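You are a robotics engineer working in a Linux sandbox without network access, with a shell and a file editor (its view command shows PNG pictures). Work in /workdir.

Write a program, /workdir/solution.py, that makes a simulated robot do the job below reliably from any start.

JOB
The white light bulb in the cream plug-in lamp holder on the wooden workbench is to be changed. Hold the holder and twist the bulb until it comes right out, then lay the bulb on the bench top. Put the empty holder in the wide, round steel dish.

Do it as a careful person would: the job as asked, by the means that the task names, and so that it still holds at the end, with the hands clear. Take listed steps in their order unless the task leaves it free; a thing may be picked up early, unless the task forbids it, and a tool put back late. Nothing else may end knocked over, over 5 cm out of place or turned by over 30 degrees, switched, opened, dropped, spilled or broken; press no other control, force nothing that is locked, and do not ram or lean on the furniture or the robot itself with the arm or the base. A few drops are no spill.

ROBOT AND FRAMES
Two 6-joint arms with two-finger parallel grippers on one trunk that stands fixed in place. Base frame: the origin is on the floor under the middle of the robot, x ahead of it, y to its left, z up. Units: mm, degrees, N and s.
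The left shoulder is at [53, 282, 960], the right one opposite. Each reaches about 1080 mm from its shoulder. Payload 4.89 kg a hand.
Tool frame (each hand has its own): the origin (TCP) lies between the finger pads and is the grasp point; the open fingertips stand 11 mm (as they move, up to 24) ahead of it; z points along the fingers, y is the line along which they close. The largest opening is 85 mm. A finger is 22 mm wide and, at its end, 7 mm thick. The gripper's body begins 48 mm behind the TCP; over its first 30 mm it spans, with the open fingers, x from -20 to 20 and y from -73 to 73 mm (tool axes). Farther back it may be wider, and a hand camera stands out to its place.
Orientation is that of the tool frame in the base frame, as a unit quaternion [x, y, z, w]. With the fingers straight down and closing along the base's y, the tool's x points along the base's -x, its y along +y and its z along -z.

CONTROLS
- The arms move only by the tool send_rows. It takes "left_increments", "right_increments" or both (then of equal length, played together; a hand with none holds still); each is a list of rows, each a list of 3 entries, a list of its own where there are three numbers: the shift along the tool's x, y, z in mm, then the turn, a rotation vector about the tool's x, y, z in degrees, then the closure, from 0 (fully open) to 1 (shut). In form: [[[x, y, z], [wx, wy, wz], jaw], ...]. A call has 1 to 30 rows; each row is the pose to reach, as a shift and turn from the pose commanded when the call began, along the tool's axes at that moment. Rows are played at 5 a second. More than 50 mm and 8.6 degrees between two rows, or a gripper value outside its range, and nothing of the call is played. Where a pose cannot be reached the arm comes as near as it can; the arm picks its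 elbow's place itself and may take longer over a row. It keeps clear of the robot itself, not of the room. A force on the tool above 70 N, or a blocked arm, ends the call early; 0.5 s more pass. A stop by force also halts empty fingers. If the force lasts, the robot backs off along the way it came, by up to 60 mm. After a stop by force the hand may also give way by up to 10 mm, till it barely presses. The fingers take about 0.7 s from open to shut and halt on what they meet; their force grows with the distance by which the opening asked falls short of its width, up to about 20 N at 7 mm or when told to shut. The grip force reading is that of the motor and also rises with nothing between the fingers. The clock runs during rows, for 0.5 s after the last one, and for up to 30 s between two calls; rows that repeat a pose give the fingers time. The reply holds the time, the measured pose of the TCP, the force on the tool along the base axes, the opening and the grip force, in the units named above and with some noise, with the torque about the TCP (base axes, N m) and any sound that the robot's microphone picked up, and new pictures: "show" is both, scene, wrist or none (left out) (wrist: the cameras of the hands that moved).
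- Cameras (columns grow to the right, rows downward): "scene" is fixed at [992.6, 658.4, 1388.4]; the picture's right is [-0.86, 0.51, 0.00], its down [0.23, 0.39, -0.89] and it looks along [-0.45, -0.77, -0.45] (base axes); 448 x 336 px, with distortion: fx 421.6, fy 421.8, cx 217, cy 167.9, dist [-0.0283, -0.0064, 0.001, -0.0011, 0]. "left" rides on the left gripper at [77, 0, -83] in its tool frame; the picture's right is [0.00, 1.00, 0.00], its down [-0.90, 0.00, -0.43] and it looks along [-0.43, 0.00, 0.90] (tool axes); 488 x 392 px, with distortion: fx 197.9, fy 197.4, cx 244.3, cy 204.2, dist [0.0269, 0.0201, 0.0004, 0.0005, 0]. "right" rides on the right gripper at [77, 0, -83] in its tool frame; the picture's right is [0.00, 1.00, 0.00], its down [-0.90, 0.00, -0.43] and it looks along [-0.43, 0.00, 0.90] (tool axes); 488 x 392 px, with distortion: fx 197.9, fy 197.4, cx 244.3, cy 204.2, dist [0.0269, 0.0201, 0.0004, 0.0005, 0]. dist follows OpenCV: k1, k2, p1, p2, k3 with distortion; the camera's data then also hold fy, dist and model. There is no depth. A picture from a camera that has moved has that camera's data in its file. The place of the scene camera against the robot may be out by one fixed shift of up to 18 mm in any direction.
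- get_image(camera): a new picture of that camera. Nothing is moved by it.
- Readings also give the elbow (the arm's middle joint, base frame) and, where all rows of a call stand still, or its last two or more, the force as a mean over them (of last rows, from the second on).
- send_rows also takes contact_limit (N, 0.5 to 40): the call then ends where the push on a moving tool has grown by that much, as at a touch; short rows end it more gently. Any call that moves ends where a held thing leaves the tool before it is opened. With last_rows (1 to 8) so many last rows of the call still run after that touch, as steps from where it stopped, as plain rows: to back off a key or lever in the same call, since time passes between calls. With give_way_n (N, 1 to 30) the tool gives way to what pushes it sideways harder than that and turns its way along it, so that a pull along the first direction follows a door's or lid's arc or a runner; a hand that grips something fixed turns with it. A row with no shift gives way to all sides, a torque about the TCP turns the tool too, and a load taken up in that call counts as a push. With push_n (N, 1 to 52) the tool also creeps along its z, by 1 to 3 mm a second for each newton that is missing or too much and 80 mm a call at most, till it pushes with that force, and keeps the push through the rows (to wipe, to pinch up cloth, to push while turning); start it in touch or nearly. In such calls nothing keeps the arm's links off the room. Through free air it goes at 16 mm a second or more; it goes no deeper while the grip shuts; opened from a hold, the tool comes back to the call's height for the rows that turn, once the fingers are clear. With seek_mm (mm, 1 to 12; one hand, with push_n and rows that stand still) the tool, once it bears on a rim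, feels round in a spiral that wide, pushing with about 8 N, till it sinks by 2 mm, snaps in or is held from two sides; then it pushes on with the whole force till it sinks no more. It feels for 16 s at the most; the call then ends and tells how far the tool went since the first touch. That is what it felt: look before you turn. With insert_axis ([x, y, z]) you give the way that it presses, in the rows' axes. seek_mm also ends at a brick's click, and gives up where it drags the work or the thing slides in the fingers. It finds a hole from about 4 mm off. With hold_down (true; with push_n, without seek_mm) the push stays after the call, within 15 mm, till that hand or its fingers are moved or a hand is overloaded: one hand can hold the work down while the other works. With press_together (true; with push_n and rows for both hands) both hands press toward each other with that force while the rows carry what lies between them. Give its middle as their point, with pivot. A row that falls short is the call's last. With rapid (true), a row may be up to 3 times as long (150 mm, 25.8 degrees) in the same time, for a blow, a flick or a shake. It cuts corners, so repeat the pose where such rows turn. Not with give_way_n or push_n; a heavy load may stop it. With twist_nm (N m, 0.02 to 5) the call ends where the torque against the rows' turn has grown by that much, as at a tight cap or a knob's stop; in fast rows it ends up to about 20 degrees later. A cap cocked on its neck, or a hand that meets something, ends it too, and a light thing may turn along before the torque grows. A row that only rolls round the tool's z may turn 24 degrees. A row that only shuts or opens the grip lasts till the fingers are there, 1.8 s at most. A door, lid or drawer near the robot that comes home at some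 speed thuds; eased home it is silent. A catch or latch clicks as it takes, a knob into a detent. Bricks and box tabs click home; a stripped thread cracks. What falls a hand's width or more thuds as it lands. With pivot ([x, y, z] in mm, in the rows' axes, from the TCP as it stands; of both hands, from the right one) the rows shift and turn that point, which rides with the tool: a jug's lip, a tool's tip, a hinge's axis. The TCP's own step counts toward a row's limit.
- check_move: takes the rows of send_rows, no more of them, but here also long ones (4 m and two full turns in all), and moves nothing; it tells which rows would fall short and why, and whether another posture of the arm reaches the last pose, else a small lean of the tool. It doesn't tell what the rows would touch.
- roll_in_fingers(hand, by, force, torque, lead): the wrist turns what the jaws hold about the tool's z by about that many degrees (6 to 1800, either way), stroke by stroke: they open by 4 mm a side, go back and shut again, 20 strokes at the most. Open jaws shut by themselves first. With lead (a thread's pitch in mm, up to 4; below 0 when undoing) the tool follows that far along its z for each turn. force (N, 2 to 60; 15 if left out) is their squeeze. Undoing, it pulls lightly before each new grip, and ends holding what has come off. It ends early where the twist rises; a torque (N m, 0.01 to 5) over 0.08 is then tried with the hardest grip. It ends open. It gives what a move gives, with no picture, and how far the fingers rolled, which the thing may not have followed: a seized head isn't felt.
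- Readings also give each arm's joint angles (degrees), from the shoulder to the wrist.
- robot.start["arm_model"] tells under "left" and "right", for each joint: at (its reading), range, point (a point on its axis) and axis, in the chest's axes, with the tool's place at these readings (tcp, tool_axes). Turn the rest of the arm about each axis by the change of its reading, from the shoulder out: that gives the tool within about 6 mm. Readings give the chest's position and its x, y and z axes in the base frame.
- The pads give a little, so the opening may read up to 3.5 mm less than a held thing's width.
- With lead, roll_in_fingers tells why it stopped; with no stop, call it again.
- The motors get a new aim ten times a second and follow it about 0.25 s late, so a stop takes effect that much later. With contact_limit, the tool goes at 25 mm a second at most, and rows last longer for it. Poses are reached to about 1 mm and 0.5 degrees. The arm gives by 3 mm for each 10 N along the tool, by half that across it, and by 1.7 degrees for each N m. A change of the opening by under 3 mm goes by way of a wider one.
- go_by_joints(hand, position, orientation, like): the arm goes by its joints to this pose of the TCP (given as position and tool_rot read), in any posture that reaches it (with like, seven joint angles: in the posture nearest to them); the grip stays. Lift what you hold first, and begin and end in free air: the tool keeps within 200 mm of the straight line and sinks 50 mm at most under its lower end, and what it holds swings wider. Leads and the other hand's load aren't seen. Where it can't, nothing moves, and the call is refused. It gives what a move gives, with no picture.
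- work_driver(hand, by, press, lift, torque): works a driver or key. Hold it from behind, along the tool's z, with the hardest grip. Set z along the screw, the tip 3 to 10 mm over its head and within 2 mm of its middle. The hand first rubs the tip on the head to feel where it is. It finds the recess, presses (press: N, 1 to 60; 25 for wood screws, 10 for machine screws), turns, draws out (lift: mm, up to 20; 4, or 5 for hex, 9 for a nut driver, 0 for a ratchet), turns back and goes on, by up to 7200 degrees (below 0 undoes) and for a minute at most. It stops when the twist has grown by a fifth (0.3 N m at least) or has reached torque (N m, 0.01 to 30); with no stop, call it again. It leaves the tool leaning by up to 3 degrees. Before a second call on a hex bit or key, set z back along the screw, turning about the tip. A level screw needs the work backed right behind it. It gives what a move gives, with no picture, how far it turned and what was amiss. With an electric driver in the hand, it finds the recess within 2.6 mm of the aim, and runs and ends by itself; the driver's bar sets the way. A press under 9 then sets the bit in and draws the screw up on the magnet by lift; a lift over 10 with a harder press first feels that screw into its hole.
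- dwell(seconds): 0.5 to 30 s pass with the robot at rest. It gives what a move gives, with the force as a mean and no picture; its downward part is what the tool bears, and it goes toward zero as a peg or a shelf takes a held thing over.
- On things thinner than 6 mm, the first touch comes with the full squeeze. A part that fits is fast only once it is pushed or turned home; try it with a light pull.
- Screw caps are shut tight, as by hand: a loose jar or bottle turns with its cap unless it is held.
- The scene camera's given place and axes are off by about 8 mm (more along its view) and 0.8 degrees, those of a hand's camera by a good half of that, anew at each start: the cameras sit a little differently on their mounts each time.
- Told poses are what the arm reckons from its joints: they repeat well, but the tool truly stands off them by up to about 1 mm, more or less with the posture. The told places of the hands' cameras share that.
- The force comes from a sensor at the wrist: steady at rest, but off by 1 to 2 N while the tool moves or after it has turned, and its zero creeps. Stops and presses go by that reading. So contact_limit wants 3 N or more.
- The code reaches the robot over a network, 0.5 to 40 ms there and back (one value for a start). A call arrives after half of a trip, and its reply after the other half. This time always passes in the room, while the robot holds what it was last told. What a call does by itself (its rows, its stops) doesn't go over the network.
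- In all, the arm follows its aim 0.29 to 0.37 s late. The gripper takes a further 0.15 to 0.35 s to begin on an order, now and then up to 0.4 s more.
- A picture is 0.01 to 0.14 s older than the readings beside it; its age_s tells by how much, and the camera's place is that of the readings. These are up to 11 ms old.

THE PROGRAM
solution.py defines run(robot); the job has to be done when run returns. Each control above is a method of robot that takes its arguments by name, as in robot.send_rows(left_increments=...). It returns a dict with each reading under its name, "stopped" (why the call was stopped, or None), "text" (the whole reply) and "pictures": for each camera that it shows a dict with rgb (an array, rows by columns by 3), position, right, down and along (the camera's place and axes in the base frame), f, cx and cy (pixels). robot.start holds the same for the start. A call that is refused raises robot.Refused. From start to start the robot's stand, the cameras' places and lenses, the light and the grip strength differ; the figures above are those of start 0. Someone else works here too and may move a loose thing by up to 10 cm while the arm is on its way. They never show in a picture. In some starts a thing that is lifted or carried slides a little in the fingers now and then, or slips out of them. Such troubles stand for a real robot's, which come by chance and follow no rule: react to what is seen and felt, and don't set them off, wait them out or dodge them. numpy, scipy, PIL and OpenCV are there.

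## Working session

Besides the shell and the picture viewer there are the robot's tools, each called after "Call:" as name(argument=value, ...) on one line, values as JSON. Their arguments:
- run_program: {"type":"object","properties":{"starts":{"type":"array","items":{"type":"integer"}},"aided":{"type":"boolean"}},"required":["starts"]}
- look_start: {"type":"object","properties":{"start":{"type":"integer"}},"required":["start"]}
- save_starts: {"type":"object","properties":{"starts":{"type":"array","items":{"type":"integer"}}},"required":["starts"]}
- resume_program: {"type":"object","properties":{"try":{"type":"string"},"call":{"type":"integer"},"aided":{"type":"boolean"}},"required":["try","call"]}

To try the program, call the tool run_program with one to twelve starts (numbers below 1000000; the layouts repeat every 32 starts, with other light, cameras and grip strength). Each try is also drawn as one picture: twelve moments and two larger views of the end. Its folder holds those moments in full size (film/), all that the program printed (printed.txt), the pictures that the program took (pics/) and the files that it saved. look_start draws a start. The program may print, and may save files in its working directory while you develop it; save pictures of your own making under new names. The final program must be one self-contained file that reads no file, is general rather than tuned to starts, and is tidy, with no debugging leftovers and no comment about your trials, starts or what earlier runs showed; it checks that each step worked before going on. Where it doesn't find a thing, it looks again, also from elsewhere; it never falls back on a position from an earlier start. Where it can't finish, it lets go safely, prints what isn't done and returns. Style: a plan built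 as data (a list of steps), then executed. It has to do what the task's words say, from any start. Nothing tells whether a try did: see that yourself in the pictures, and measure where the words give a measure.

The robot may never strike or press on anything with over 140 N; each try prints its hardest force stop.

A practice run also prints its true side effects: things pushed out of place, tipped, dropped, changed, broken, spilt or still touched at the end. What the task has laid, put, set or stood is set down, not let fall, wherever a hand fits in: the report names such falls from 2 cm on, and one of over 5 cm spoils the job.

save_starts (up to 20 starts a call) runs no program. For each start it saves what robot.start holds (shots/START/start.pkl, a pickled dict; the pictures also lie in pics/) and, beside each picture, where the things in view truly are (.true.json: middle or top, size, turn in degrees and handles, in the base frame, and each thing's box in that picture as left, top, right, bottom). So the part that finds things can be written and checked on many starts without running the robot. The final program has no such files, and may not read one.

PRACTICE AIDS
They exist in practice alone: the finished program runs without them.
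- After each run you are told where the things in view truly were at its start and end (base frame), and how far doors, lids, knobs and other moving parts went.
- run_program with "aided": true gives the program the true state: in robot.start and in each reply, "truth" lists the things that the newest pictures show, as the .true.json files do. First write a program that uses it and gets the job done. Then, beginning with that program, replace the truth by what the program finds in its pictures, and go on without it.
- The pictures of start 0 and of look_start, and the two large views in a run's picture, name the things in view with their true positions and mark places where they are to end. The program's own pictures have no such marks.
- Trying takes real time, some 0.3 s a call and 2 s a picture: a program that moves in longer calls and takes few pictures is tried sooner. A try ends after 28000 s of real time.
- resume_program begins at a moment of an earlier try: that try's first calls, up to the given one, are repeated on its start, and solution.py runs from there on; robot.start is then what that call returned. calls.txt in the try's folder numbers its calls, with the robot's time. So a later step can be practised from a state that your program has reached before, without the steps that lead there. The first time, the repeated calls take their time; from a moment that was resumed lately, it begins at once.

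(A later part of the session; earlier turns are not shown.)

```bash
cd /workdir && ls -la . src dev && wc -l src/*.py && cat dev/build.sh && cat src/a_geometry.py src/b_robot_model.py
```

```text
.:
total 100
drwxr-xr-x  8 agent agent  4096 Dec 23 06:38 .
drwxr-xr-x 22 root  root   4096 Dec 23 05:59 ..
drwxr-xr-x  2 agent agent  4096 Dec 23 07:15 dev
drwxr-xr-x  2 agent agent  4096 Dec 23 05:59 pics
drwxr-xr-x 18 agent agent  4096 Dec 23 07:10 runs
drwxr-xr-x 36 agent agent  4096 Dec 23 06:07 shots
-rw-r--r--  1 agent agent 69468 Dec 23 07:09 solution.py
drwxr-xr-x  2 agent agent  4096 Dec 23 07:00 src
drwxr-xr-x  3 agent agent  4096 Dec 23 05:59 start0

dev:
total 16860
drwxr-xr-x 2 agent agent    4096 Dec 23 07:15 .
drwxr-xr-x 8 agent agent    4096 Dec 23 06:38 ..
-rw-r--r-- 1 agent agent    1326 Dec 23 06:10 base.py
-rwxr-xr-x 1 agent agent     257 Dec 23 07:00 build.sh
-rw-r--r-- 1 agent agent     535 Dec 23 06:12 cam.py
-rw-r--r-- 1 agent agent     833 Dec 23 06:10 e1.py
-rw-r--r-- 1 agent agent    1667 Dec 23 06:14 e2.py
-rw-r--r-- 1 agent agent     577 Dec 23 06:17 e3.py
-rw-r--r-- 1 agent agent     846 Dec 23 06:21 e4.py
-rw-r--r-- 1 agent agent    4992 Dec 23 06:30 e5.py
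-rw-r--r-- 1 agent agent    3001 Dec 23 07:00 hook.py
-rw-r--r-- 1 agent agent    1611 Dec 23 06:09 k1.py
-rw-r--r-- 1 agent agent    2585 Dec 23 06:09 kin.py
-rw-r--r-- 1 agent agent    2786 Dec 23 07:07 lib.py
-rw-r--r-- 1 agent agent     611 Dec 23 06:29 lm.py
-rw-r--r-- 1 agent agent 2034811 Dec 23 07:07 m.png
-rw-r--r-- 1 agent agent  946348 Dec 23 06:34 m1.png
-rw-r--r-- 1 agent agent     423 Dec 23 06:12 mont.py
-rw-r--r-- 1 agent agent     753 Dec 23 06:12 p1.py
-rw-r--r-- 1 agent agent     779 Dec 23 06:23 p2.py
-rwxr-xr-x 1 agent agent     266 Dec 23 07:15 sh.sh
-rw-r--r-- 1 agent agent    1143 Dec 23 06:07 sheet.py
-rw-r--r-- 1 agent agent 3023402 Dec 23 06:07 sheet0.png
-rw-r--r-- 1 agent agent 3085594 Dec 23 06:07 sheet1.png
-rw-r--r-- 1 agent agent 3042881 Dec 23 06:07 sheet2.png
-rw-r--r-- 1 agent agent 3053997 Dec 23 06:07 sheet3.png
-rw-r--r-- 1 agent agent     963 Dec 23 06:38 v1.py
-rw-r--r-- 1 agent agent    2078 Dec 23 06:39 v2.py
-rw-r--r-- 1 agent agent     887 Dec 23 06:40 v3.py
-rw-r--r-- 1 agent agent     531 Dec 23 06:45 v4.py
-rw-r--r-- 1 agent agent     807 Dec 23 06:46 v5.py
-rw-r--r-- 1 agent agent     827 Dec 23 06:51 v6.py
-rw-r--r-- 1 agent agent    1173 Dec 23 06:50 v7.py
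-rw-r--r-- 1 agent agent     695 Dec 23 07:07 v8.py
-rw-r--r-- 1 agent agent    1742 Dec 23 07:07 v9.py
-rw-r--r-- 1 agent agent 1937065 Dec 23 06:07 z.png
-rw-r--r-- 1 agent agent     724 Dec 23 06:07 z.py

src:
total 88
drwxr-xr-x 2 agent agent  4096 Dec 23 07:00 .
drwxr-xr-x 8 agent agent  4096 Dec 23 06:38 ..
-rw-r--r-- 1 agent agent  2930 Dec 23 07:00 a_geometry.py
-rw-r--r-- 1 agent agent  5499 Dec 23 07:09 b_robot_model.py
-rw-r--r-- 1 agent agent  4271 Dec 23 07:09 c_things.py
-rw-r--r-- 1 agent agent 11043 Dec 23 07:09 d_vision.py
-rw-r--r-- 1 agent agent  7523 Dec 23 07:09 e_bench.py
-rw-r--r-- 1 agent agent  9153 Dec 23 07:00 f_rig.py
-rw-r--r-- 1 agent agent 26048 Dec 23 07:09 g_job.py
  110 src/a_geometry.py
  105 src/b_robot_model.py
   86 src/c_things.py
  213 src/d_vision.py
  149 src/e_bench.py
  172 src/f_rig.py
  532 src/g_job.py
 1367 total
#!/bin/bash
# build.sh [dev [extra]]
cd /workdir; cat src/*.py > solution.py
if [ "$1" = dev ]; then cat dev/hook.py >> solution.py; [ -n "$2" ] && cat "$2" >> solution.py; fi
python3 -c "import ast;ast.parse(open('solution.py').read())"; wc -l solution.py
from dataclasses import dataclass
from itertools import product
from typing import Callable

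import cv2
import numpy as np
from scipy import ndimage
from scipy.spatial.transform import Rotation

HANDS = ("left", "right")
OTHER = {"left": "right", "right": "left"}
SIDE = {"left": 1, "right": -1}
UP = np.array([0.0, 0.0, 1.0])


class Trouble(Exception):
    """A step did not work out; the plan looks again and goes on from what it finds."""


# ---------------------------------------------------------------- geometry
# All helpers take single vectors or stacks of them. A pose is (position, 3 x 3 axes).

def norm(v):
    return np.linalg.norm(v, axis=-1)


def dot(a, b):
    return np.sum(a * b, axis=-1)


def col(x):
    return np.asarray(x)[..., None]


def unit(v):
    return np.asarray(v) / col(np.maximum(norm(v), 1e-9))


def flat(v, axis=UP):
    """The part of v that is square to the axis."""
    return v - axis * col(dot(v, axis))


def turn(axis, degrees):
    return Rotation.from_rotvec(axis * col(degrees), degrees=True).as_matrix()


def apply(axes, v):
    return (axes @ col(v))[..., 0]


def inverse(axes):
    return np.swapaxes(axes, -1, -2)


def angle_about(axis, a, b):
    return np.degrees(np.arctan2(dot(axis, np.cross(a, b)), dot(flat(a, axis), b)))


def angle_between(a, b):
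    return np.degrees(np.arctan2(norm(np.cross(a, b)), dot(a, b)))


def heading(azimuth, elevation=0.0):
    a, e = np.broadcast_arrays(np.radians(azimuth), np.radians(elevation))
    return np.stack([np.cos(a) * np.cos(e), np.sin(a) * np.cos(e), np.sin(e)], -1)


def slope_of(v):
    return np.degrees(np.arcsin(np.clip(v[..., 2], -1, 1)))


def frame(z, x):
    """Axes with this z, and with x as near to the given one as can be."""
    z = unit(z)
    z, x = np.broadcast_arrays(z, unit(flat(x, z)))
    return np.stack([x, np.cross(z, x), z], -1)


def pointing(azimuth, dip):
    """Tool axes with the fingers closing level; a dip over 90 brings the camera uppermost."""
    return frame(heading(azimuth, -dip), heading(azimuth, -dip - 90))


def degrees_apart(a, b):
    return np.degrees(Rotation.from_matrix(inverse(a) @ b).magnitude())


def grid(*values):
    """Every combination of the values, as one array for each."""
    return [g.ravel().astype(float) for g in np.meshgrid(*values, indexing="ij")]


def cheapest(cost, surcharge):
    """The index with the least cost + surcharge(indices), or None where all are infinite."""
    order, best, lowest = np.argsort(cost), None, np.inf
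    for rows in np.array_split(order, 1 + len(order) // 150):
        if not len(rows) or cost[rows[0]] >= lowest:
            break
        total = cost[rows] + surcharge(rows)
        if total.min() < lowest:
            best, lowest = rows[total.argmin()], total.min()
    return best


def unless(allowed):
    """An infinite cost wherever something is not allowed."""
    return np.where(allowed, 0.0, np.inf)



# ---------------------------------------------------------------- the robot's shape

FULL_OPENING = 85.0
CAMERA_AT = np.array([77.0, 0.0, -83.0])


def fingertip(opening):
    """How far the fingertips stand ahead of the TCP; they swing forward as they shut."""
    return np.sqrt(57.1 ** 2 - (opening / 2 - 4.9) ** 2) - 32.2


def hand_balls(opening):
    """The hand as balls (x, y, z, radius) in the tool frame."""
    tip, half = fingertip(opening), opening / 2
    balls = [(84, 0, -95, 27), (-42, 0, -98, 28), (0, 0, -115, 42), (0, 0, -150, 42), (0, 0, -190, 44)]
    for side in (-1, 1):
        balls += [(x, side * (half + 3.5), tip - z, 4.5) for x in (-7, 0, 7) for z in range(4, 37, 8)]
        for x in (-7, 7):
            balls += [(x, side * (half + 11), tip - 46, 12), (x, side * (half + 21), tip - 48, 11),
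                      (x, side * (half / 2 + 9), tip - 63, 12), (x, side * (half / 2 + 44), tip - 68, 12),
                      (x, side * 58, -76, 13)]
        balls.append((0, side * 18, -70, 24))
    return np.array(balls, float)


# What a hand sweeps when it rolls all the way round its z with the globe between its fingers.
ROLLING_HAND = np.array([(*(out * heading(azimuth))[:2], z, radius) for azimuth in range(0, 360, 20)
                         for out, z, radius in ((82, -95, 22), (60, -62, 15), (52, -28, 13), (38, 12, 6))]
                        + [(0, 0, -150, 40), (0, 0, -190, 42)])


class Arm:
    """Kinematics of one six-joint arm in its working posture: elbow up, wrist not flipped."""

    JOINTS = [0, 1, 3, 4, 5, 6]

    def __init__(self, model, chest):
        self.q0 = np.array(model["at"])[self.JOINTS]
        self.limits = np.array(model["range"])[self.JOINTS]
        self.points = np.array(model["point"])[self.JOINTS] + chest
        self.axes = unit(np.array(model["axis"])[self.JOINTS])
        self.tcp = np.array(model["tcp"]) + chest
        self.tool = frame(model["tool_axes"][2], np.array(model["tool_axes"][0]))
        self.wrist = self.points[5] - flat(self.points[5] - self.points[4], self.axes[4])

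    def forward(self, q):
        """The tool's pose and the arm's links as balls, for rows of joint angles."""
        axes, shift, joints = np.eye(3), np.zeros((len(q), 3)), []
        marks = [*self.points[:5], self.wrist]
        for point, mark, axis, angle in zip(self.points, marks, self.axes, (q - self.q0).T):
            joints.append(apply(axes, mark) + shift)
            step = turn(axis, angle)
            shift, axes = shift + apply(axes, point - apply(step, point)), axes @ step
        elbow, first, second, third = joints[2:]
        links = [(elbow + (first - elbow) * t, 45) for t in np.linspace(0.2, 0.85, 5)]
        links += [(elbow, 75), (first, 68), ((first + second) / 2, 48), (second, 70),
                  ((second + third) / 2, 48), (third, 65)]
        balls = np.stack([np.column_stack([c, np.full(len(q), r)]) for c, r in links], 1)
        return apply(axes, self.tcp) + shift, axes @ self.tool, balls

    def solve(self, position, axes):
        """Joint angles for rows of poses, and the degrees to spare (below 0: out of reach)."""
        P, A, n = self.points, self.axes, self.axes[1]
        moved = axes @ self.tool.T
        wrist = position + apply(moved, self.wrist - self.tcp) - P[0]
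        offset = dot(self.wrist - P[0], n) / np.maximum(norm(flat(wrist)), 1.0)
        side = np.sign(angle_about(A[0], self.wrist - P[0], n))
        swing = angle_about(A[0], n, wrist) + side * np.degrees(np.arccos(np.clip(offset, -1, 1)))
        back = turn(A[0], -swing)
        last = apply(back @ moved, A[5])
        fifth = unit(np.cross(n, last)) * np.sign(dot(np.cross(n, A[5]), A[4]))
        total = angle_about(n, A[4], fifth)
        pitched = turn(n, total)
        goal = flat(apply(back, wrist) + P[0] - apply(pitched, self.wrist - P[3]) - P[1], n)
        upper, fore = flat(P[2] - P[1], n), flat(P[3] - P[2], n)
        cosine = (dot(goal, goal) - dot(upper, upper) - dot(fore, fore)) / (2 * norm(upper) * norm(fore))
        bend = np.degrees(np.arccos(np.clip(cosine, -1, 1))) - angle_about(n, upper, fore)
        lift = angle_about(n, upper + apply(turn(n, bend), fore), goal)
        yaw = angle_about(A[4], A[5], apply(inverse(pitched), last))
        rest = inverse(pitched @ turn(A[4], yaw)) @ back @ moved
        roll = angle_about(A[5], A[4], apply(rest, A[4]))
        q = self.q0 + np.stack([swing, lift, bend * dot(A[2], n), (total - lift - bend) * dot(A[3], n),
                                yaw, roll], -1)
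        middle = self.limits.mean(1)
        q = (q - middle + 180) % 360 - 180 + middle
        spare = np.minimum(q - self.limits[:, 0], self.limits[:, 1] - q).min(-1)
        return q, np.minimum(spare - 5, np.minimum(q[..., 2] - 14, 72 - np.abs(q[..., 4] - 90)))

    def body(self, q, tool):
        """The arm and the tool's balls in the base frame, for rows of joint angles."""
        position, axes, links = self.forward(q)
        return np.concatenate([place_balls(tool, position, axes), links], 1)


def place_balls(balls, position, axes):
    centres = position[..., None, :] + balls[:, :3] @ inverse(axes)
    return np.concatenate([centres, np.broadcast_to(balls[:, 3:], (*centres.shape[:-1], 1))], -1)


def gap(a, b):
    """The least distance between two sets of balls."""
    return np.min([(norm(a[..., :3] - ball[..., None, :3]) - a[..., 3] - ball[..., 3:]).min(-1)
                   for ball in np.moveaxis(b, -2, 0)], 0)
```

```bash
cd /workdir && cat src/c_things.py src/d_vision.py
```

```text
# ---------------------------------------------------------------- the things

@dataclass(frozen=True, eq=False)
class Shape:
    """A body of revolution. Places on it are (distance along the axis, radius) in mm."""
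    name: str
    profile: tuple          # its solid outline
    flanks: tuple           # straight stretches of the outline: (from, to, points to sample)
    rims: tuple             # sharp circular edges: (place, points to sample)
    globe: bool             # whether it ends in the bulb's globe
    rests: tuple            # how it may lie: (height of the origin, slope of the axis), the usual way first
    middle: float           # where along the axis it is said to be
    inside: tuple           # where along the axis its colour shows
    darkest: float          # how much darker than the wood it may look (logarithm)
    sure: float             # the least match, colour included, that counts as having found it
    grip: float = 0.0       # where along the axis it is picked up

    def radius(self, s):
        return np.interp(s, *np.transpose(self.profile), left=0.0, right=0.0)


# Holder and bulb share one origin, the middle of the holder's mouth; the axis points to the globe.
GLOBE_AT, GLOBE_RADIUS = 54.5, 30.0
PLUG_AT, COLLAR_AT, PINS_AT = -50.0, -9.0, -81.0
THREAD_PITCH = 3.6
DISH_RADIUS, DISH_HEIGHT, DISH_FLOOR = 74.0, 42.0, 12.0

_PLUG, _COLLAR = ((-63.5, 16.9), (-30.0, 16.6)), ((-26.0, 19.9), (0.0, 20.8))
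_CAP, _CONE = ((-10.5, 12.5), (5.0, 12.8)), ((5.1, 14.0), (45.0, 28.2))
_GLOBE = tuple((GLOBE_AT + GLOBE_RADIUS * np.sin(a), GLOBE_RADIUS * np.cos(a))
               for a in np.radians(range(-10, 91, 10)))
_HOLDER_FLANKS = ((*_PLUG, 8), (*_COLLAR, 6))
_HOLDER_RIMS = ((_PLUG[0], 16), (_COLLAR[1], 20), ((0.0, 13.6), 12))

HOLDER = Shape("holder", _PLUG + _COLLAR, _HOLDER_FLANKS, _HOLDER_RIMS, globe=False,
               rests=((21, 4), (0, -90)), middle=-38.0, inside=(-55, -35, -12), darkest=0.6, sure=0.62,
               grip=PLUG_AT)
BULB = Shape("bulb", _CAP + _CONE + _GLOBE, ((*_CONE, 9), (*_CAP, 4)), ((_CAP[0], 10), (_CONE[0], 10)), globe=True,
             rests=((15, 16), (53, -25), (80, -65), (85, -90)), middle=GLOBE_AT, inside=(20, 40, GLOBE_AT),
             darkest=0.6, sure=0.66, grip=GLOBE_AT)
LAMP = Shape("lamp", _PLUG + _COLLAR + _CONE + _GLOBE, (*_HOLDER_FLANKS, (*_CONE, 9)), _HOLDER_RIMS, globe=True,
             rests=((28, 9),), middle=GLOBE_AT, inside=(-13, 20, 40, GLOBE_AT), darkest=0.6, sure=0.62,
             grip=PLUG_AT)
DISH = Shape("dish", ((0.0, 60.0), (2.0, 60.0)), (), (((DISH_HEIGHT, DISH_RADIUS), 48),), globe=False,
             rests=((0, 90),), middle=1.0, inside=(1,), darkest=2.5, sure=0.62)


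@dataclass
class Thing:
    """A shape at a place, or at rows of places: in the base frame or, while held, in a tool's frame."""
    shape: Shape
    origin: np.ndarray
    axis: np.ndarray
    match: float = 0.0

    def at(self, s):
        return self.origin + self.axis * col(s)

    def middle(self):
        return self.at(self.shape.middle)

    def carried(self, position, axes):
        return Thing(self.shape, position + apply(axes, self.origin), apply(axes, self.axis), self.match)

    def seen_from(self, position, axes):
        return self.carried(-apply(inverse(axes), position), inverse(axes))

    def shift_from(self, other):
        """How far its ends lie from those of another pose of it."""
        ends = [self.shape.profile[0][0], self.shape.profile[-1][0]]
        return norm(self.at(ends) - other.at(ends)).max()

    def underside(self):
        s, r = np.transpose(self.shape.profile)
        rise = self.axis[..., 2:]
        return (self.origin[..., 2:] + s * rise - r * np.sqrt(np.maximum(1 - rise ** 2, 0))).min(-1)

    def balls(self):
        if self.shape is DISH:
            return np.array([(*(self.at(DISH_HEIGHT - down) + (DISH_RADIUS - inward) * heading(azimuth)), 8)
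                             for down, inward in ((7, 4), (21, 8)) for azimuth in range(0, 360, 10)])
        places = [] if self.shape is BULB else [(PINS_AT + 8, 11), (-55, 18), (-38, 17), (-14, 22)]
        places += [(-2, 14), (20, 20), (GLOBE_AT, GLOBE_RADIUS)] if self.shape.globe else []
        return np.array([(*self.at(s), r) for s, r in places])



# ---------------------------------------------------------------- seeing

class View:
    """One picture from a hand's camera, with its edges and with what the robot hides in it."""

    BLURS = (0.0, 1.2, 2.5, 5.0)

    def __init__(self, picture, shift, robot_balls):
        self.picture = picture
        self.position = np.array(picture["position"]) + shift
        self.axes = np.array([picture["right"], picture["down"], picture["along"]], np.float32).T
        self.lens = np.array([[picture["f"], 0, picture["cx"]],
                              [0, picture.get("fy", picture["f"]), picture["cy"]], [0, 0, 1]], np.float32)
        self.dist = np.array(picture.get("dist", np.zeros(5)), np.float32)
        self.log_rgb = np.log(picture["rgb"].astype(np.float32) + 12)
        grey = self.log_rgb.mean(2)
        self.grain = np.tanh(40 * (cv2.GaussianBlur(grey, (0, 0), 0.8) - cv2.GaussianBlur(grey, (0, 0), 2.5)))
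        self.edges = self._edges()
        self.depth = self._depth(robot_balls)

    def _edges(self):
        """Edge strength from 0 to 1, as a vector at twice the edge normal's angle, at each blur."""
        smooth = cv2.GaussianBlur(self.log_rgb, (0, 0), 0.8)
        grey = smooth.mean(2, keepdims=True)
        smooth = grey + 2 * (cv2.GaussianBlur(smooth, (0, 0), 0.8) - cv2.GaussianBlur(grey, (0, 0), 0.8)[..., None])
        gx, gy = (cv2.Sobel(smooth, cv2.CV_32F, dx, 1 - dx, scale=1 / 8) for dx in (1, 0))
        xx, yy, xy = (gx * gx).mean(2), (gy * gy).mean(2), (gx * gy).mean(2)
        field = np.dstack([xx - yy, 2 * xy]) / col(cv2.dilate(xx + yy, np.ones((5, 5))) + 0.018 ** 2)
        return [cv2.GaussianBlur(field, (0, 0), blur) * np.hypot(1, blur) if blur else field
                for blur in self.BLURS]

    def _depth(self, balls):
        """For each pixel, how far its ray goes before it meets one of the balls."""
        rows, columns = self.log_rgb.shape[:2]
        pixels = np.dstack(np.meshgrid(np.arange(1, columns, 3.0), np.arange(1, rows, 3.0)))
        rays = cv2.undistortPoints(pixels.reshape(-1, 1, 2), self.lens, self.dist)[:, 0]
        rays = unit(np.column_stack([rays, np.ones(len(rays))])) @ self.axes.T
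        centres = balls[:, :3] - self.position
        outside = norm(centres) > balls[:, 3] + 5
        centres, radii = centres[outside], balls[outside, 3]
        along = rays @ centres.T
        inside = (radii + 1) ** 2 - dot(centres, centres) + along ** 2
        reach = np.where((inside > 0) & (along > 0), along - np.sqrt(np.abs(inside)), 9999.0).min(1)
        depth = cv2.erode(reach.reshape(pixels.shape[:2]).astype(np.float32), np.ones((2, 2)))
        return cv2.resize(depth, (columns, rows), interpolation=cv2.INTER_NEAREST)

    def pale(self, wood, darkest):
        """From 0 to 1, how much each pixel looks white, cream or grey beside this wood."""
        colour = cv2.GaussianBlur(self.log_rgb, (0, 0), 1.2) - wood
        green, blue = np.moveaxis(np.diff(colour, axis=2), 2, 0)
        signs = [(green + blue - 0.02) / 0.14, (0.6 - green - blue) / 0.1,
                 (0.1 - np.abs(blue - 1.2 * green)) / 0.04, (colour.mean(2) + darkest) / 0.2]
        return np.clip(np.min(signs, 0), 0, 1)

    def project(self, points):
        """Columns and rows of base-frame points; those outside the lens's field land far off."""
        local = (points - self.position).astype(np.float32) @ self.axes
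        ahead = np.maximum(local[..., 2], 1e-2)
        x, y = np.clip(local[..., 0] / ahead, -3, 3), np.clip(local[..., 1] / ahead, -3, 3)
        k1, k2, p1, p2, k3 = self.dist
        r = np.minimum(x * x + y * y, 3)
        gain = 1 + r * (k1 + r * (k2 + r * k3))
        return (self.lens[0, 2] + self.lens[0, 0] * (x * gain + 2 * p1 * x * y + p2 * (r + 2 * x * x)),
                self.lens[1, 2] + self.lens[1, 1] * (y * gain + 2 * p2 * x * y + p1 * (r + 2 * y * y)))

    def sample(self, image, points):
        return cv2.remap(image, *self.project(points), cv2.INTER_LINEAR)

    def shows(self, points):
        depth = cv2.remap(self.depth, *self.project(points), cv2.INTER_NEAREST)
        return depth > norm(points - self.position)

    def agreement(self, points, tangents, slack):
        """How well the picture's edges follow these line pieces, give or take `slack` mm."""
        u, v = self.project(points)
        du, dv = self.project(points + tangents)
        du, dv = du - u, dv - v
        pixels = slack * self.lens[0, 0] / norm(points[0, 0] - self.position)
        level = int(np.argmin(np.abs(np.array(self.BLURS) - pixels)))
        edge = cv2.remap(self.edges[level], u, v, cv2.INTER_LINEAR)
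        return (edge[..., 0] * (dv * dv - du * du) - edge[..., 1] * 2 * du * dv) / (du * du + dv * dv + 1e-9)


def outline(shape, origin, axis, eye):
    """Points and tangents of a shape's outline as seen from the eye, for rows of its poses."""
    origin, axis = origin[:, None].astype(np.float32), axis[:, None].astype(np.float32)
    to_eye = eye.astype(np.float32) - origin
    along, off = dot(to_eye, axis), norm(flat(to_eye, axis)) + 1e-3
    front = unit(flat(to_eye, axis))
    side = np.cross(axis, front)
    parts = []

    def circle(centre, radius, u, v, count):
        angles = np.linspace(0, 2 * np.pi, count, endpoint=False, dtype=np.float32)
        cos, sin = col(np.cos(angles)), col(np.sin(angles))
        parts.append((centre + radius * (u * cos + v * sin), v * cos - u * sin))

    for (s0, r0), (s1, r1), count in shape.flanks:
        slope = (r1 - r0) / (s1 - s0)
        s = col(s0 + (s1 - s0) * (np.arange(count, dtype=np.float32) + 0.5) / count)
        cos = col(np.clip((r0 + slope * (along - s0)) / off, -1, 1))
        for sign in (-1, 1):
            out = front * cos + side * sign * np.sqrt(1 - cos ** 2)
            points = origin + axis * s + out * (r0 + slope * (s - s0))
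            parts.append((points, np.broadcast_to(axis + slope * out, points.shape)))
    for (s, r), count in shape.rims:
        circle(origin + axis * s, r, front, side, count)
    if shape.globe:
        ray = to_eye - axis * GLOBE_AT
        near = GLOBE_RADIUS / col(np.maximum(norm(ray), GLOBE_RADIUS + 1))
        circle(origin + axis * GLOBE_AT + ray * near ** 2, GLOBE_RADIUS * np.sqrt(1 - near ** 2),
               side, np.cross(unit(ray), side), 36)
    return [np.concatenate(arrays, 1) for arrays in zip(*parts)]


def in_sight(thing, points, view):
    """Which of a thing's outline points neither the thing itself nor the robot hides."""
    steps = np.array([0, 3, 6, 10, 15, 22, 30, 40, 52, 66, 82, 100, 125])
    ray = points[:, None] + unit(view.position - points)[:, None] * col(steps) - thing.origin
    depth = thing.shape.radius(dot(ray, thing.axis)) - norm(flat(ray, thing.axis))
    return (depth[:, 1:] < 0.6).all(1) & ((depth[:, 0] < 0.3) | (dot(ray[:, 0], thing.axis) < 2)) \
        & view.shows(points[None])[0]


def climb(score, start, spread, rounds, tries):
    """Maximise score(rows of parameters, their mean, share of the spread left) by sampling."""
    random = np.random.default_rng(0)
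    mean, cover = np.array(start, float), np.diag(np.square(spread, dtype=float))
    for _ in range(rounds):
        samples = random.multivariate_normal(mean, cover, tries)
        samples[0] = mean
        share = np.sqrt(np.mean(np.diag(cover) / np.square(spread)))
        best = samples[np.argsort(-score(samples, share))[:tries // 10]]
        cover = 0.3 * cover + 0.7 * (best - mean).T @ (best - mean) / len(best)
        mean = best.mean(0)
    return mean


def match(shape, origin, axis, views, slack):
    """How well rows of poses fit the views, from 0 to 1; the first row decides what is hidden."""
    total, count = 0.0, 0
    for view in views:
        points, tangents = outline(shape, origin, axis, view.position)
        seen = in_sight(Thing(shape, origin[0], axis[0]), points[0], view)
        if seen.any():
            total = total + view.agreement(points[:, seen], tangents[:, seen], slack).sum(1)
            count += seen.sum()
    return total / max(count, 30) + np.zeros(len(origin))


def refine(thing, views, mm, degrees, misfit, rounds=16, tries=250):
    """The pose near the given one that best fits the views, less what `misfit` holds against it."""
    shape, across = thing.shape, frame(thing.axis, np.array([0.6, 0.8, 0.1]))[:, :2]
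    pivot = np.mean([shape.profile[0][0], shape.profile[-1][0]])

    def poses(x):
        axis = unit(thing.axis + np.radians(x[:, 3:]) @ across.T)
        return Thing(shape, thing.at(pivot) + x[:, :3] - axis * pivot, axis)

    def score(x, share):
        rows = poses(x)
        return match(shape, rows.origin, rows.axis, views, 0.4 * mm * share) - misfit(rows)

    best = poses(climb(score, np.zeros(5), [mm] * 3 + [degrees] * 2, rounds, tries)[None])
    quality = match(shape, best.origin, best.axis, views, 0.0) - misfit(best)
    return Thing(shape, best.origin[0], best.axis[0], float(quality[0]))


def resting_on(height, above=16.0):
    """A misfit for poses that sink into the bench, or float higher than something flat on it."""
    def misfit(rows):
        air = rows.underside() - height
        tipped = 60 * (1 - rows.axis[:, 2] ** 2) if rows.shape is DISH else 0.0
        return 0.004 * (air - np.clip(air, -2, above)) ** 2 + tipped
    return misfit


def between_pads(thing, position, axes):
    """A misfit for poses that a shut hand could not hold, and a slight one for having turned in it."""
    def misfit(rows):
        held = rows.seen_from(position, axes)
        turned = 1 - rows.axis @ thing.axis
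        if rows.shape is BULB:      # its own hand's camera sees little but the globe
            return 0.004 * held.at(GLOBE_AT)[:, 1] ** 2 + 20 * turned
        return 0.004 * held.at(-dot(held.origin, held.axis))[:, 1] ** 2 + 6 * held.axis[:, 1] ** 2 + 0.2 * turned
    return misfit


def camera_shift(shots):
    """Where a hand's camera truly sits, in the tool frame, from how it sees its own finger pads.

    shots: (view, tool position, tool axes, opening) for pictures with nothing between the fingers.
    """
    def pad_edges(opening):
        tip, half = fingertip(opening), opening / 2
        lines = np.array([[(-11.3, half, tip - 30), (-11.3, half, tip - 6)],
                          [(-7, half, tip - 0.9), (3, half, tip - 0.9)],
                          [(7.7, half + 1.5, tip - 0.3), (7.7, half + 5.5, tip - 0.3)]])
        pieces = [(a + (b - a) * t, unit(b - a)) for side in (-1, 1) for a, b in lines * [1, side, 1]
                  for t in np.linspace(0, 1, 5)]
        return np.swapaxes(pieces, 0, 1)

    def score(shifts, share):
        total = -0.001 * dot(shifts, shifts)
        for view, position, axes, opening in shots:
            points, tangents = pad_edges(opening)
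            placed = position + (points - shifts[:, None]) @ axes.T
            total = total + view.agreement(placed, tangents @ axes.T, 1.6 * share).mean(1) / len(shots)
        return total

    return climb(score, np.zeros(3), [4.0] * 3, 14, 300)
```

```bash
cd /workdir && cat src/e_bench.py src/f_rig.py
```

```text
# ---------------------------------------------------------------- the bench

class Bench:
    """The bench top: its height, and a map of where it is bare wood."""

    CELL = 4.0
    CORNER = np.array([400.0, -700.0])
    PLACES = CORNER + CELL * np.dstack(np.mgrid[:225, :350])
    CLUTTER = 35.0      # how high whatever is not bare wood is taken to stand

    def __init__(self, pairs):
        """pairs: for each camera, two views from above. Bare wood has the last word on the height."""
        views = [view for pair in pairs for view in pair]
        self.bare = np.zeros(self.PLACES.shape[:2], bool)
        self.height = self._level(pairs, self.PLACES[::2, ::2].reshape(-1, 2), np.arange(600.0, 1060.0, 4.0))
        self.update(views)
        wood = self.PLACES[self.distance > 12]
        if len(wood) < 500:
            raise Trouble("too little of the bench top is in sight")
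        self.height = self._level(pairs, wood[::1 + len(wood) // 20000], self.height + np.arange(-30, 8, 0.5))
        self.update(views)

    @staticmethod
    def _level(pairs, places, heights):
        """The height at which the two views of each pair show the same grain at these places."""
        def likeness(height):
            points, total = np.column_stack([places, np.full(len(places), height)])[None], 0.0
            for pair in pairs:
                seen = pair[0].shows(points) & pair[1].shows(points)
                a, b = (view.sample(view.grain, points)[seen] for view in pair)
                total += a @ b / np.sqrt((a @ a + 10) * (b @ b + 10)) * np.sqrt(seen.mean())
            return total
        return max(heights, key=likeness)

    def _from_above(self, view):
        """The view's colours on the map, and where on the map it looks down on the bench."""
        points = np.dstack([self.PLACES, np.full(self.bare.shape, self.height)])
        steep = unit(view.position - points)[..., 2] > 0.7
        return (cv2.GaussianBlur(view.sample(view.log_rgb, points), (0, 0), 0.8),
                ndimage.binary_erosion(view.shows(points) & steep, iterations=3))

    def wood(self, view):
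        """The colour of bare wood in a view: where the map knows none, that of its lighter parts."""
        colour, seen = self._from_above(view)
        if np.sum(seen & self.bare) > 300:
            return np.median(colour[seen & self.bare], 0)
        colours = view.log_rgb[::4, ::4].reshape(-1, 3)
        return np.median(colours[colours.mean(1) > np.percentile(colours.mean(1), 90) - 0.4], 0)

    def update(self, views):
        """Renew the map wherever these views show the bench from above."""
        shown, taken = np.zeros_like(self.bare), np.zeros_like(self.bare)
        for view in views:
            colour, seen = self._from_above(view)
            colour -= self.wood(view)
            light = colour.mean(2)
            odd = (norm(np.diff(colour, axis=2)) > 0.11) | (light < -0.6) | (np.hypot(*np.gradient(light)) > 0.045)
            labels, _ = ndimage.label(odd & seen, np.ones((3, 3)))
            extents = [max(s.stop - s.start for s in box) for box in ndimage.find_objects(labels)]
            taken |= np.array([0, *extents])[labels] * self.CELL > 32
            shown |= seen
        self._set_bare(np.where(shown, ~taken, self.bare))

    def mark_taken(self, point):
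        self._set_bare(self.bare & (norm(self.PLACES - point[:2]) > 20))

    def _set_bare(self, bare):
        self.bare, self.distance = bare, ndimage.distance_transform_edt(bare) * self.CELL

    def room(self, points):
        """How far it is from under these points to the nearest place that is not bare."""
        cells = np.rint((points[..., :2] - self.CORNER) / self.CELL).astype(int)
        cells = np.clip(cells, 0, np.array(self.bare.shape) - 1)
        return self.distance[cells[..., 0], cells[..., 1]]

    def over_top(self, balls):
        return (balls[..., 2] - balls[..., 3]).min(-1) - self.height

    def in_clutter(self, balls):
        """By how many mm in all these balls reach into what may stand on the bench."""
        above = np.maximum(balls[..., 2] - self.height - self.CLUTTER, 0)
        return np.maximum(balls[..., 3] + 4 - np.hypot(self.room(balls), above), 0).sum(-1)

    def inward(self, points):
        """How far these points lie behind the bench's front edge."""
        return points[..., 0] - np.percentile(self.PLACES[self.distance > 12][:, 0], 0.5) + 12


def search(shape, views, bench, near=None, within=170.0, keep=4):
    """Where a shape may be resting, anywhere or near a place, the best-fitting pose first."""
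    places = bench.PLACES[::2, ::2].reshape(-1, 2)
    if near is not None:
        places = places[norm(places - near[:2]) < within]
    pale = [view.pale(bench.wood(view), shape.darkest) for view in views]
    around = heading([0, 90, 180, 270]) / 2
    spots = np.array([(s, *(shape.radius(s) * offset)) for s in shape.inside for offset in around])

    def good_sight(middles):
        """For each view, whether it looks down on these places with nothing in the way."""
        fringe = middles[:, None] + 80 * around
        return np.array([view.shows(fringe).all(1) & (unit(view.position - middles)[:, 2] > 0.7) for view in views])

    def over_views(sight, values):
        return (sight * np.array(values)).sum(0) / (sight.sum(0) + 1e-6)

    def paleness(sight, points):
        return over_views(sight, [view.sample(image, points).mean(1) for view, image in zip(views, pale)])

    def colour_bonus(sight, origin, axis):
        return 0.3 * paleness(sight, origin[:, None] + axis[:, None] * spots[:, :1] + spots[:, 1:])

    def edge_score(view, origin, axis):
        points, tangents = (a[:, ::2] for a in outline(shape, origin, axis, view.position))
        return (view.agreement(points, tangents, 3.0) * view.shows(points)).mean(1)

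    found = []
    for rise, slope in shape.rests:
        level = bench.height + rise + shape.middle * np.sin(np.radians(slope))
        middles = np.column_stack([places, np.full(len(places), level)])
        middles = middles[paleness(good_sight(middles), middles[:, None] + shape.radius(shape.middle) * around) > 0.3]
        if not len(middles):
            continue
        sight = good_sight(middles)
        for azimuth in range(0, 360, 360 if abs(slope) == 90 else 12 if slope > 0 else 30):
            axis = np.broadcast_to(heading(azimuth, slope), middles.shape)
            origin = middles - axis * shape.middle
            score = over_views(sight, [edge_score(view, origin, axis) for view in views]) \
                + colour_bonus(sight, origin, axis)
            found += [Thing(shape, origin[i], axis[i], score[i]) for i in np.argsort(-score)[:12]]
    fitted = []
    for thing in distinct(found, 4 * keep):
        sight = good_sight(thing.middle()[None])
        thing = refine(thing, [view for view, good in zip(views, sight) if good], 4.0, 6.0,
                       resting_on(bench.height), rounds=10, tries=150)
        thing.match += colour_bonus(sight, thing.origin[None], thing.axis[None])[0]
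        fitted.append(thing)
    return distinct(fitted, keep)


def distinct(things, count):
    """The best-fitting few that differ in place or direction."""
    chosen = []
    for thing in sorted(things, key=lambda t: -t.match):
        if len(chosen) < count and all(norm(thing.middle() - other.middle()) > 14
                                       or dot(thing.axis, other.axis) < 0.8 for other in chosen):
            chosen.append(thing)
    return chosen


# ---------------------------------------------------------------- moving

class Rig:
    """The robot and what it knows of its surroundings. It moves only where there is room."""

    ROWS_PER_CALL, DEGREES_PER_ROW = 25, 5.5
    DETOURS = ((0, 0), (12, 0), (25, 0), (45, 0), (80, 0), (130, 0), (80, 70), (200, 120))  # up, toward the robot

    def __init__(self, robot):
        self.robot = robot
        self.readings = dict(robot.start)
        self.chest = np.array(robot.start["chest position"])
        self.arms = {hand: Arm(robot.start["arm_model"][hand], self.chest) for hand in HANDS}
        self.camera_shift = {hand: np.zeros(3) for hand in HANDS}
        self.closure = dict.fromkeys(HANDS, 0.0)
        self.bench = None
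        self.held = {}          # hand: the thing in it, in its tool frame
        self.lying = {}         # shape: the thing, for what is known to lie on the bench
        self.last_seen = {}     # shape: where to look for it first

    # readings

    def pose(self, hand):
        return (np.array(self.readings[hand + "_position"], float),
                Rotation.from_quat(self.readings[hand + "_tool_rot"]).as_matrix())

    def joints(self, hand):
        return np.array(self.readings[hand + "_joint angles"], float)[Arm.JOINTS]

    def opening(self, hand):
        return min(self.readings[hand + "_gripper_width"], FULL_OPENING)

    def hand_with(self, shape):
        return next((hand for hand, thing in self.held.items() if thing.shape is shape), None)

    def load(self, hand):
        """The thing in a hand, in the base frame."""
        return self.held[hand].carried(*self.pose(hand))

    def tool(self, hand, loaded=True):
        """A hand as it is now, as balls in its tool frame."""
        load = [self.held[hand].balls()] if loaded and hand in self.held else []
        return np.vstack([hand_balls(self.opening(hand)), *load])

    def body(self, hand, loaded=True):
        links = self.arms[hand].forward(self.joints(hand)[None])[2][0]
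        return np.vstack([place_balls(self.tool(hand, loaded), *self.pose(hand)), links])

    def call(self, control, **arguments):
        """Use one of the robot's controls, and make sure afterwards that nothing held is gone."""
        try:
            reply = getattr(self.robot, control)(**arguments)
        except self.robot.Refused as refusal:
            raise Trouble(f"{control} was refused: {refusal}") from None
        self.readings.update(reply)
        stop = reply.get("stopped") or ""
        for hand in list(self.held):
            if self.opening(hand) < 3 or ("left the tool" in stop and hand + "_increments" in arguments):
                thing = self.let_go(hand)
                raise Trouble(f"the {thing.shape.name} is gone from the {hand} hand")
        return reply

    def let_go(self, hand):
        """Note that a hand no longer holds its thing."""
        thing = self.load(hand)
        del self.held[hand]
        self.last_seen[thing.shape] = thing.middle()
        return thing

    def look(self, hand, at_load=False):
        picture = self.call("get_image", camera=hand)["pictures"][hand]
        return View(picture, self.pose(hand)[1] @ self.camera_shift[hand],
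                    np.vstack([self.body(each, not at_load) for each in HANDS]))

    # room

    def clear_of_things(self, balls, ignore=None):
        things = [thing.balls() for shape, thing in self.lying.items() if shape is not ignore]
        return gap(balls, np.vstack(things)) if things else np.full(len(balls), np.inf)

    def hindrance(self, hand, position, axes, tool, height=Bench.CLUTTER, partner=None, apart=15.0, ignore=None):
        """What speaks against rows of poses; infinite where they are out of reach or too tight.

        height: the least room over the bench top; apart: the least room to the partner's balls,
        which are those of the other arm as it stands unless others are given.
        """
        q, spare = self.arms[hand].solve(position, axes)
        cost = unless(spare > 0) + 0.6 * np.maximum(14 - spare, 0)
        rows = np.flatnonzero(spare > 0)
        if len(rows):
            balls = self.arms[hand].body(q[rows], tool)
            partner = self.body(OTHER[hand]) if partner is None else partner[rows]
            cost[rows] += unless((gap(balls, partner) > apart) & (self.clear_of_things(balls, ignore) > min(height, 12)))
            if self.bench:
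                cost[rows] += unless(self.bench.over_top(balls) > height) + 0.25 * self.bench.in_clutter(balls)
        return cost

    def bodies(self, hand, position, axes, tool):
        return self.arms[hand].body(self.arms[hand].solve(position, axes)[0], tool)

    # moves

    def follow(self, hand, positions, axes, **limits):
        """Play rows of poses. Tells whether a touch that was asked for ended them early."""
        for first in range(0, len(positions), self.ROWS_PER_CALL):
            part = slice(first, first + self.ROWS_PER_CALL)
            here, facing = self.pose(hand)
            turns = Rotation.from_matrix(facing.T @ axes[part]).as_rotvec(degrees=True)
            rows = [[shift.tolist(), rotation.tolist(), self.closure[hand]]
                    for shift, rotation in zip((positions[part] - here) @ facing, turns)]
            stop = self.call("send_rows", **{hand + "_increments": rows + rows[-1:]}, **limits)["stopped"]
            if stop and limits and "as was asked" in stop:
                return True
            if stop:
                raise Trouble(f"the {hand} hand was stopped: {stop}")
            here, facing = self.pose(hand)
            if norm(here - positions[part][-1]) > 8 or degrees_apart(facing, axes[part][-1]) > 5:
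                raise Trouble(f"the {hand} hand did not get where it was sent")
        return False

    def leg(self, hand, start, end, step):
        """Poses along a straight line, turning the way that the joints can follow."""
        arm = self.arms[hand]
        first, last = (arm.solve(position[None], axes[None])[0] for position, axes in (start, end))
        last[:, 5] -= 360 * np.round((last[:, 5] - first[:, 5]) / 360) * (degrees_apart(start[1], end[1]) < 10)
        t = np.linspace(0, 1, 200)
        positions, axes = start[0] + col(t) * (end[0] - start[0]), arm.forward(first + col(t) * (last - first))[1]
        rows = np.maximum(norm(np.diff(positions, axis=0)) / step,
                          degrees_apart(axes[:-1], axes[1:]) / self.DEGREES_PER_ROW).cumsum()
        chosen = 1 + np.searchsorted(rows, np.linspace(0, rows[-1], int(rows[-1]) + 2)[1:])
        return positions[chosen], axes[chosen]

    def travel(self, hand, position, axes):
        """Go through free air: straight if there is room, else up, across and down, as low as will do."""
        arm, tool, (here, facing) = self.arms[hand], self.tool(hand), self.pose(hand)
        step, height = (18.0, Bench.CLUTTER - 3) if hand in self.held else (30.0, Bench.CLUTTER + 10)
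        partner = self.body(OTHER[hand])
        q, spare = arm.solve(np.array([here, position]), np.array([facing, axes]))
        least_spare, apart = min(spare[0], 0) - 1, min(gap(arm.body(q, tool), partner).min() - 3, 15)
        top = max(here[2], position[2])
        for corners in [[here, position]] + [[np.array([x - back, y, top + up]) for x, y, _ in (here, position)]
                                             for up, back in self.DETOURS]:
            stops = [(here, facing), (corners[0], facing), (corners[1], axes), (position, axes)]
            legs = [self.leg(hand, start, end, step) for start, end in zip(stops, stops[1:])]
            across = self.bodies(hand, np.vstack([corners[0], legs[1][0]]), np.vstack([facing[None], legs[1][1]]), tool)
            if self.clear_of_things(across).min() < 8 or (self.bench and self.bench.over_top(across).min() < height):
                continue
            positions, turns = (np.concatenate(parts) for parts in zip(*legs))
            q, spare = arm.solve(positions, turns)
            if spare.min() > least_spare and np.abs(np.diff(q, axis=0)).max() < 25 \
                    and gap(arm.body(q, tool), partner).min() > apart:
                self.follow(hand, positions, turns)
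                return
        raise Trouble(f"there is no free way for the {hand} hand")

    def feel(self, hand, position, axes=None, force=6.0, step=5.0):
        """Go slowly and straight. Tells whether the hand touched something on the way."""
        start = self.pose(hand)
        end = (position, start[1] if axes is None else axes)
        return self.follow(hand, *self.leg(hand, start, end, step), contact_limit=force)

    def back_off(self, hand, distance):
        position, axes = self.pose(hand)
        return self.feel(hand, position - axes[:, 2] * distance, force=8.0)

    def set_fingers(self, hand, opening):
        """Open the fingers so far; 0 shuts them with full force. Tells where they halt."""
        self.closure[hand] = float(np.clip(1 - opening / FULL_OPENING, 0, 1))
        self.call("send_rows", **{hand + "_increments": [[[0, 0, 0], [0, 0, 0], self.closure[hand]]] * 3})
        return self.opening(hand)
```

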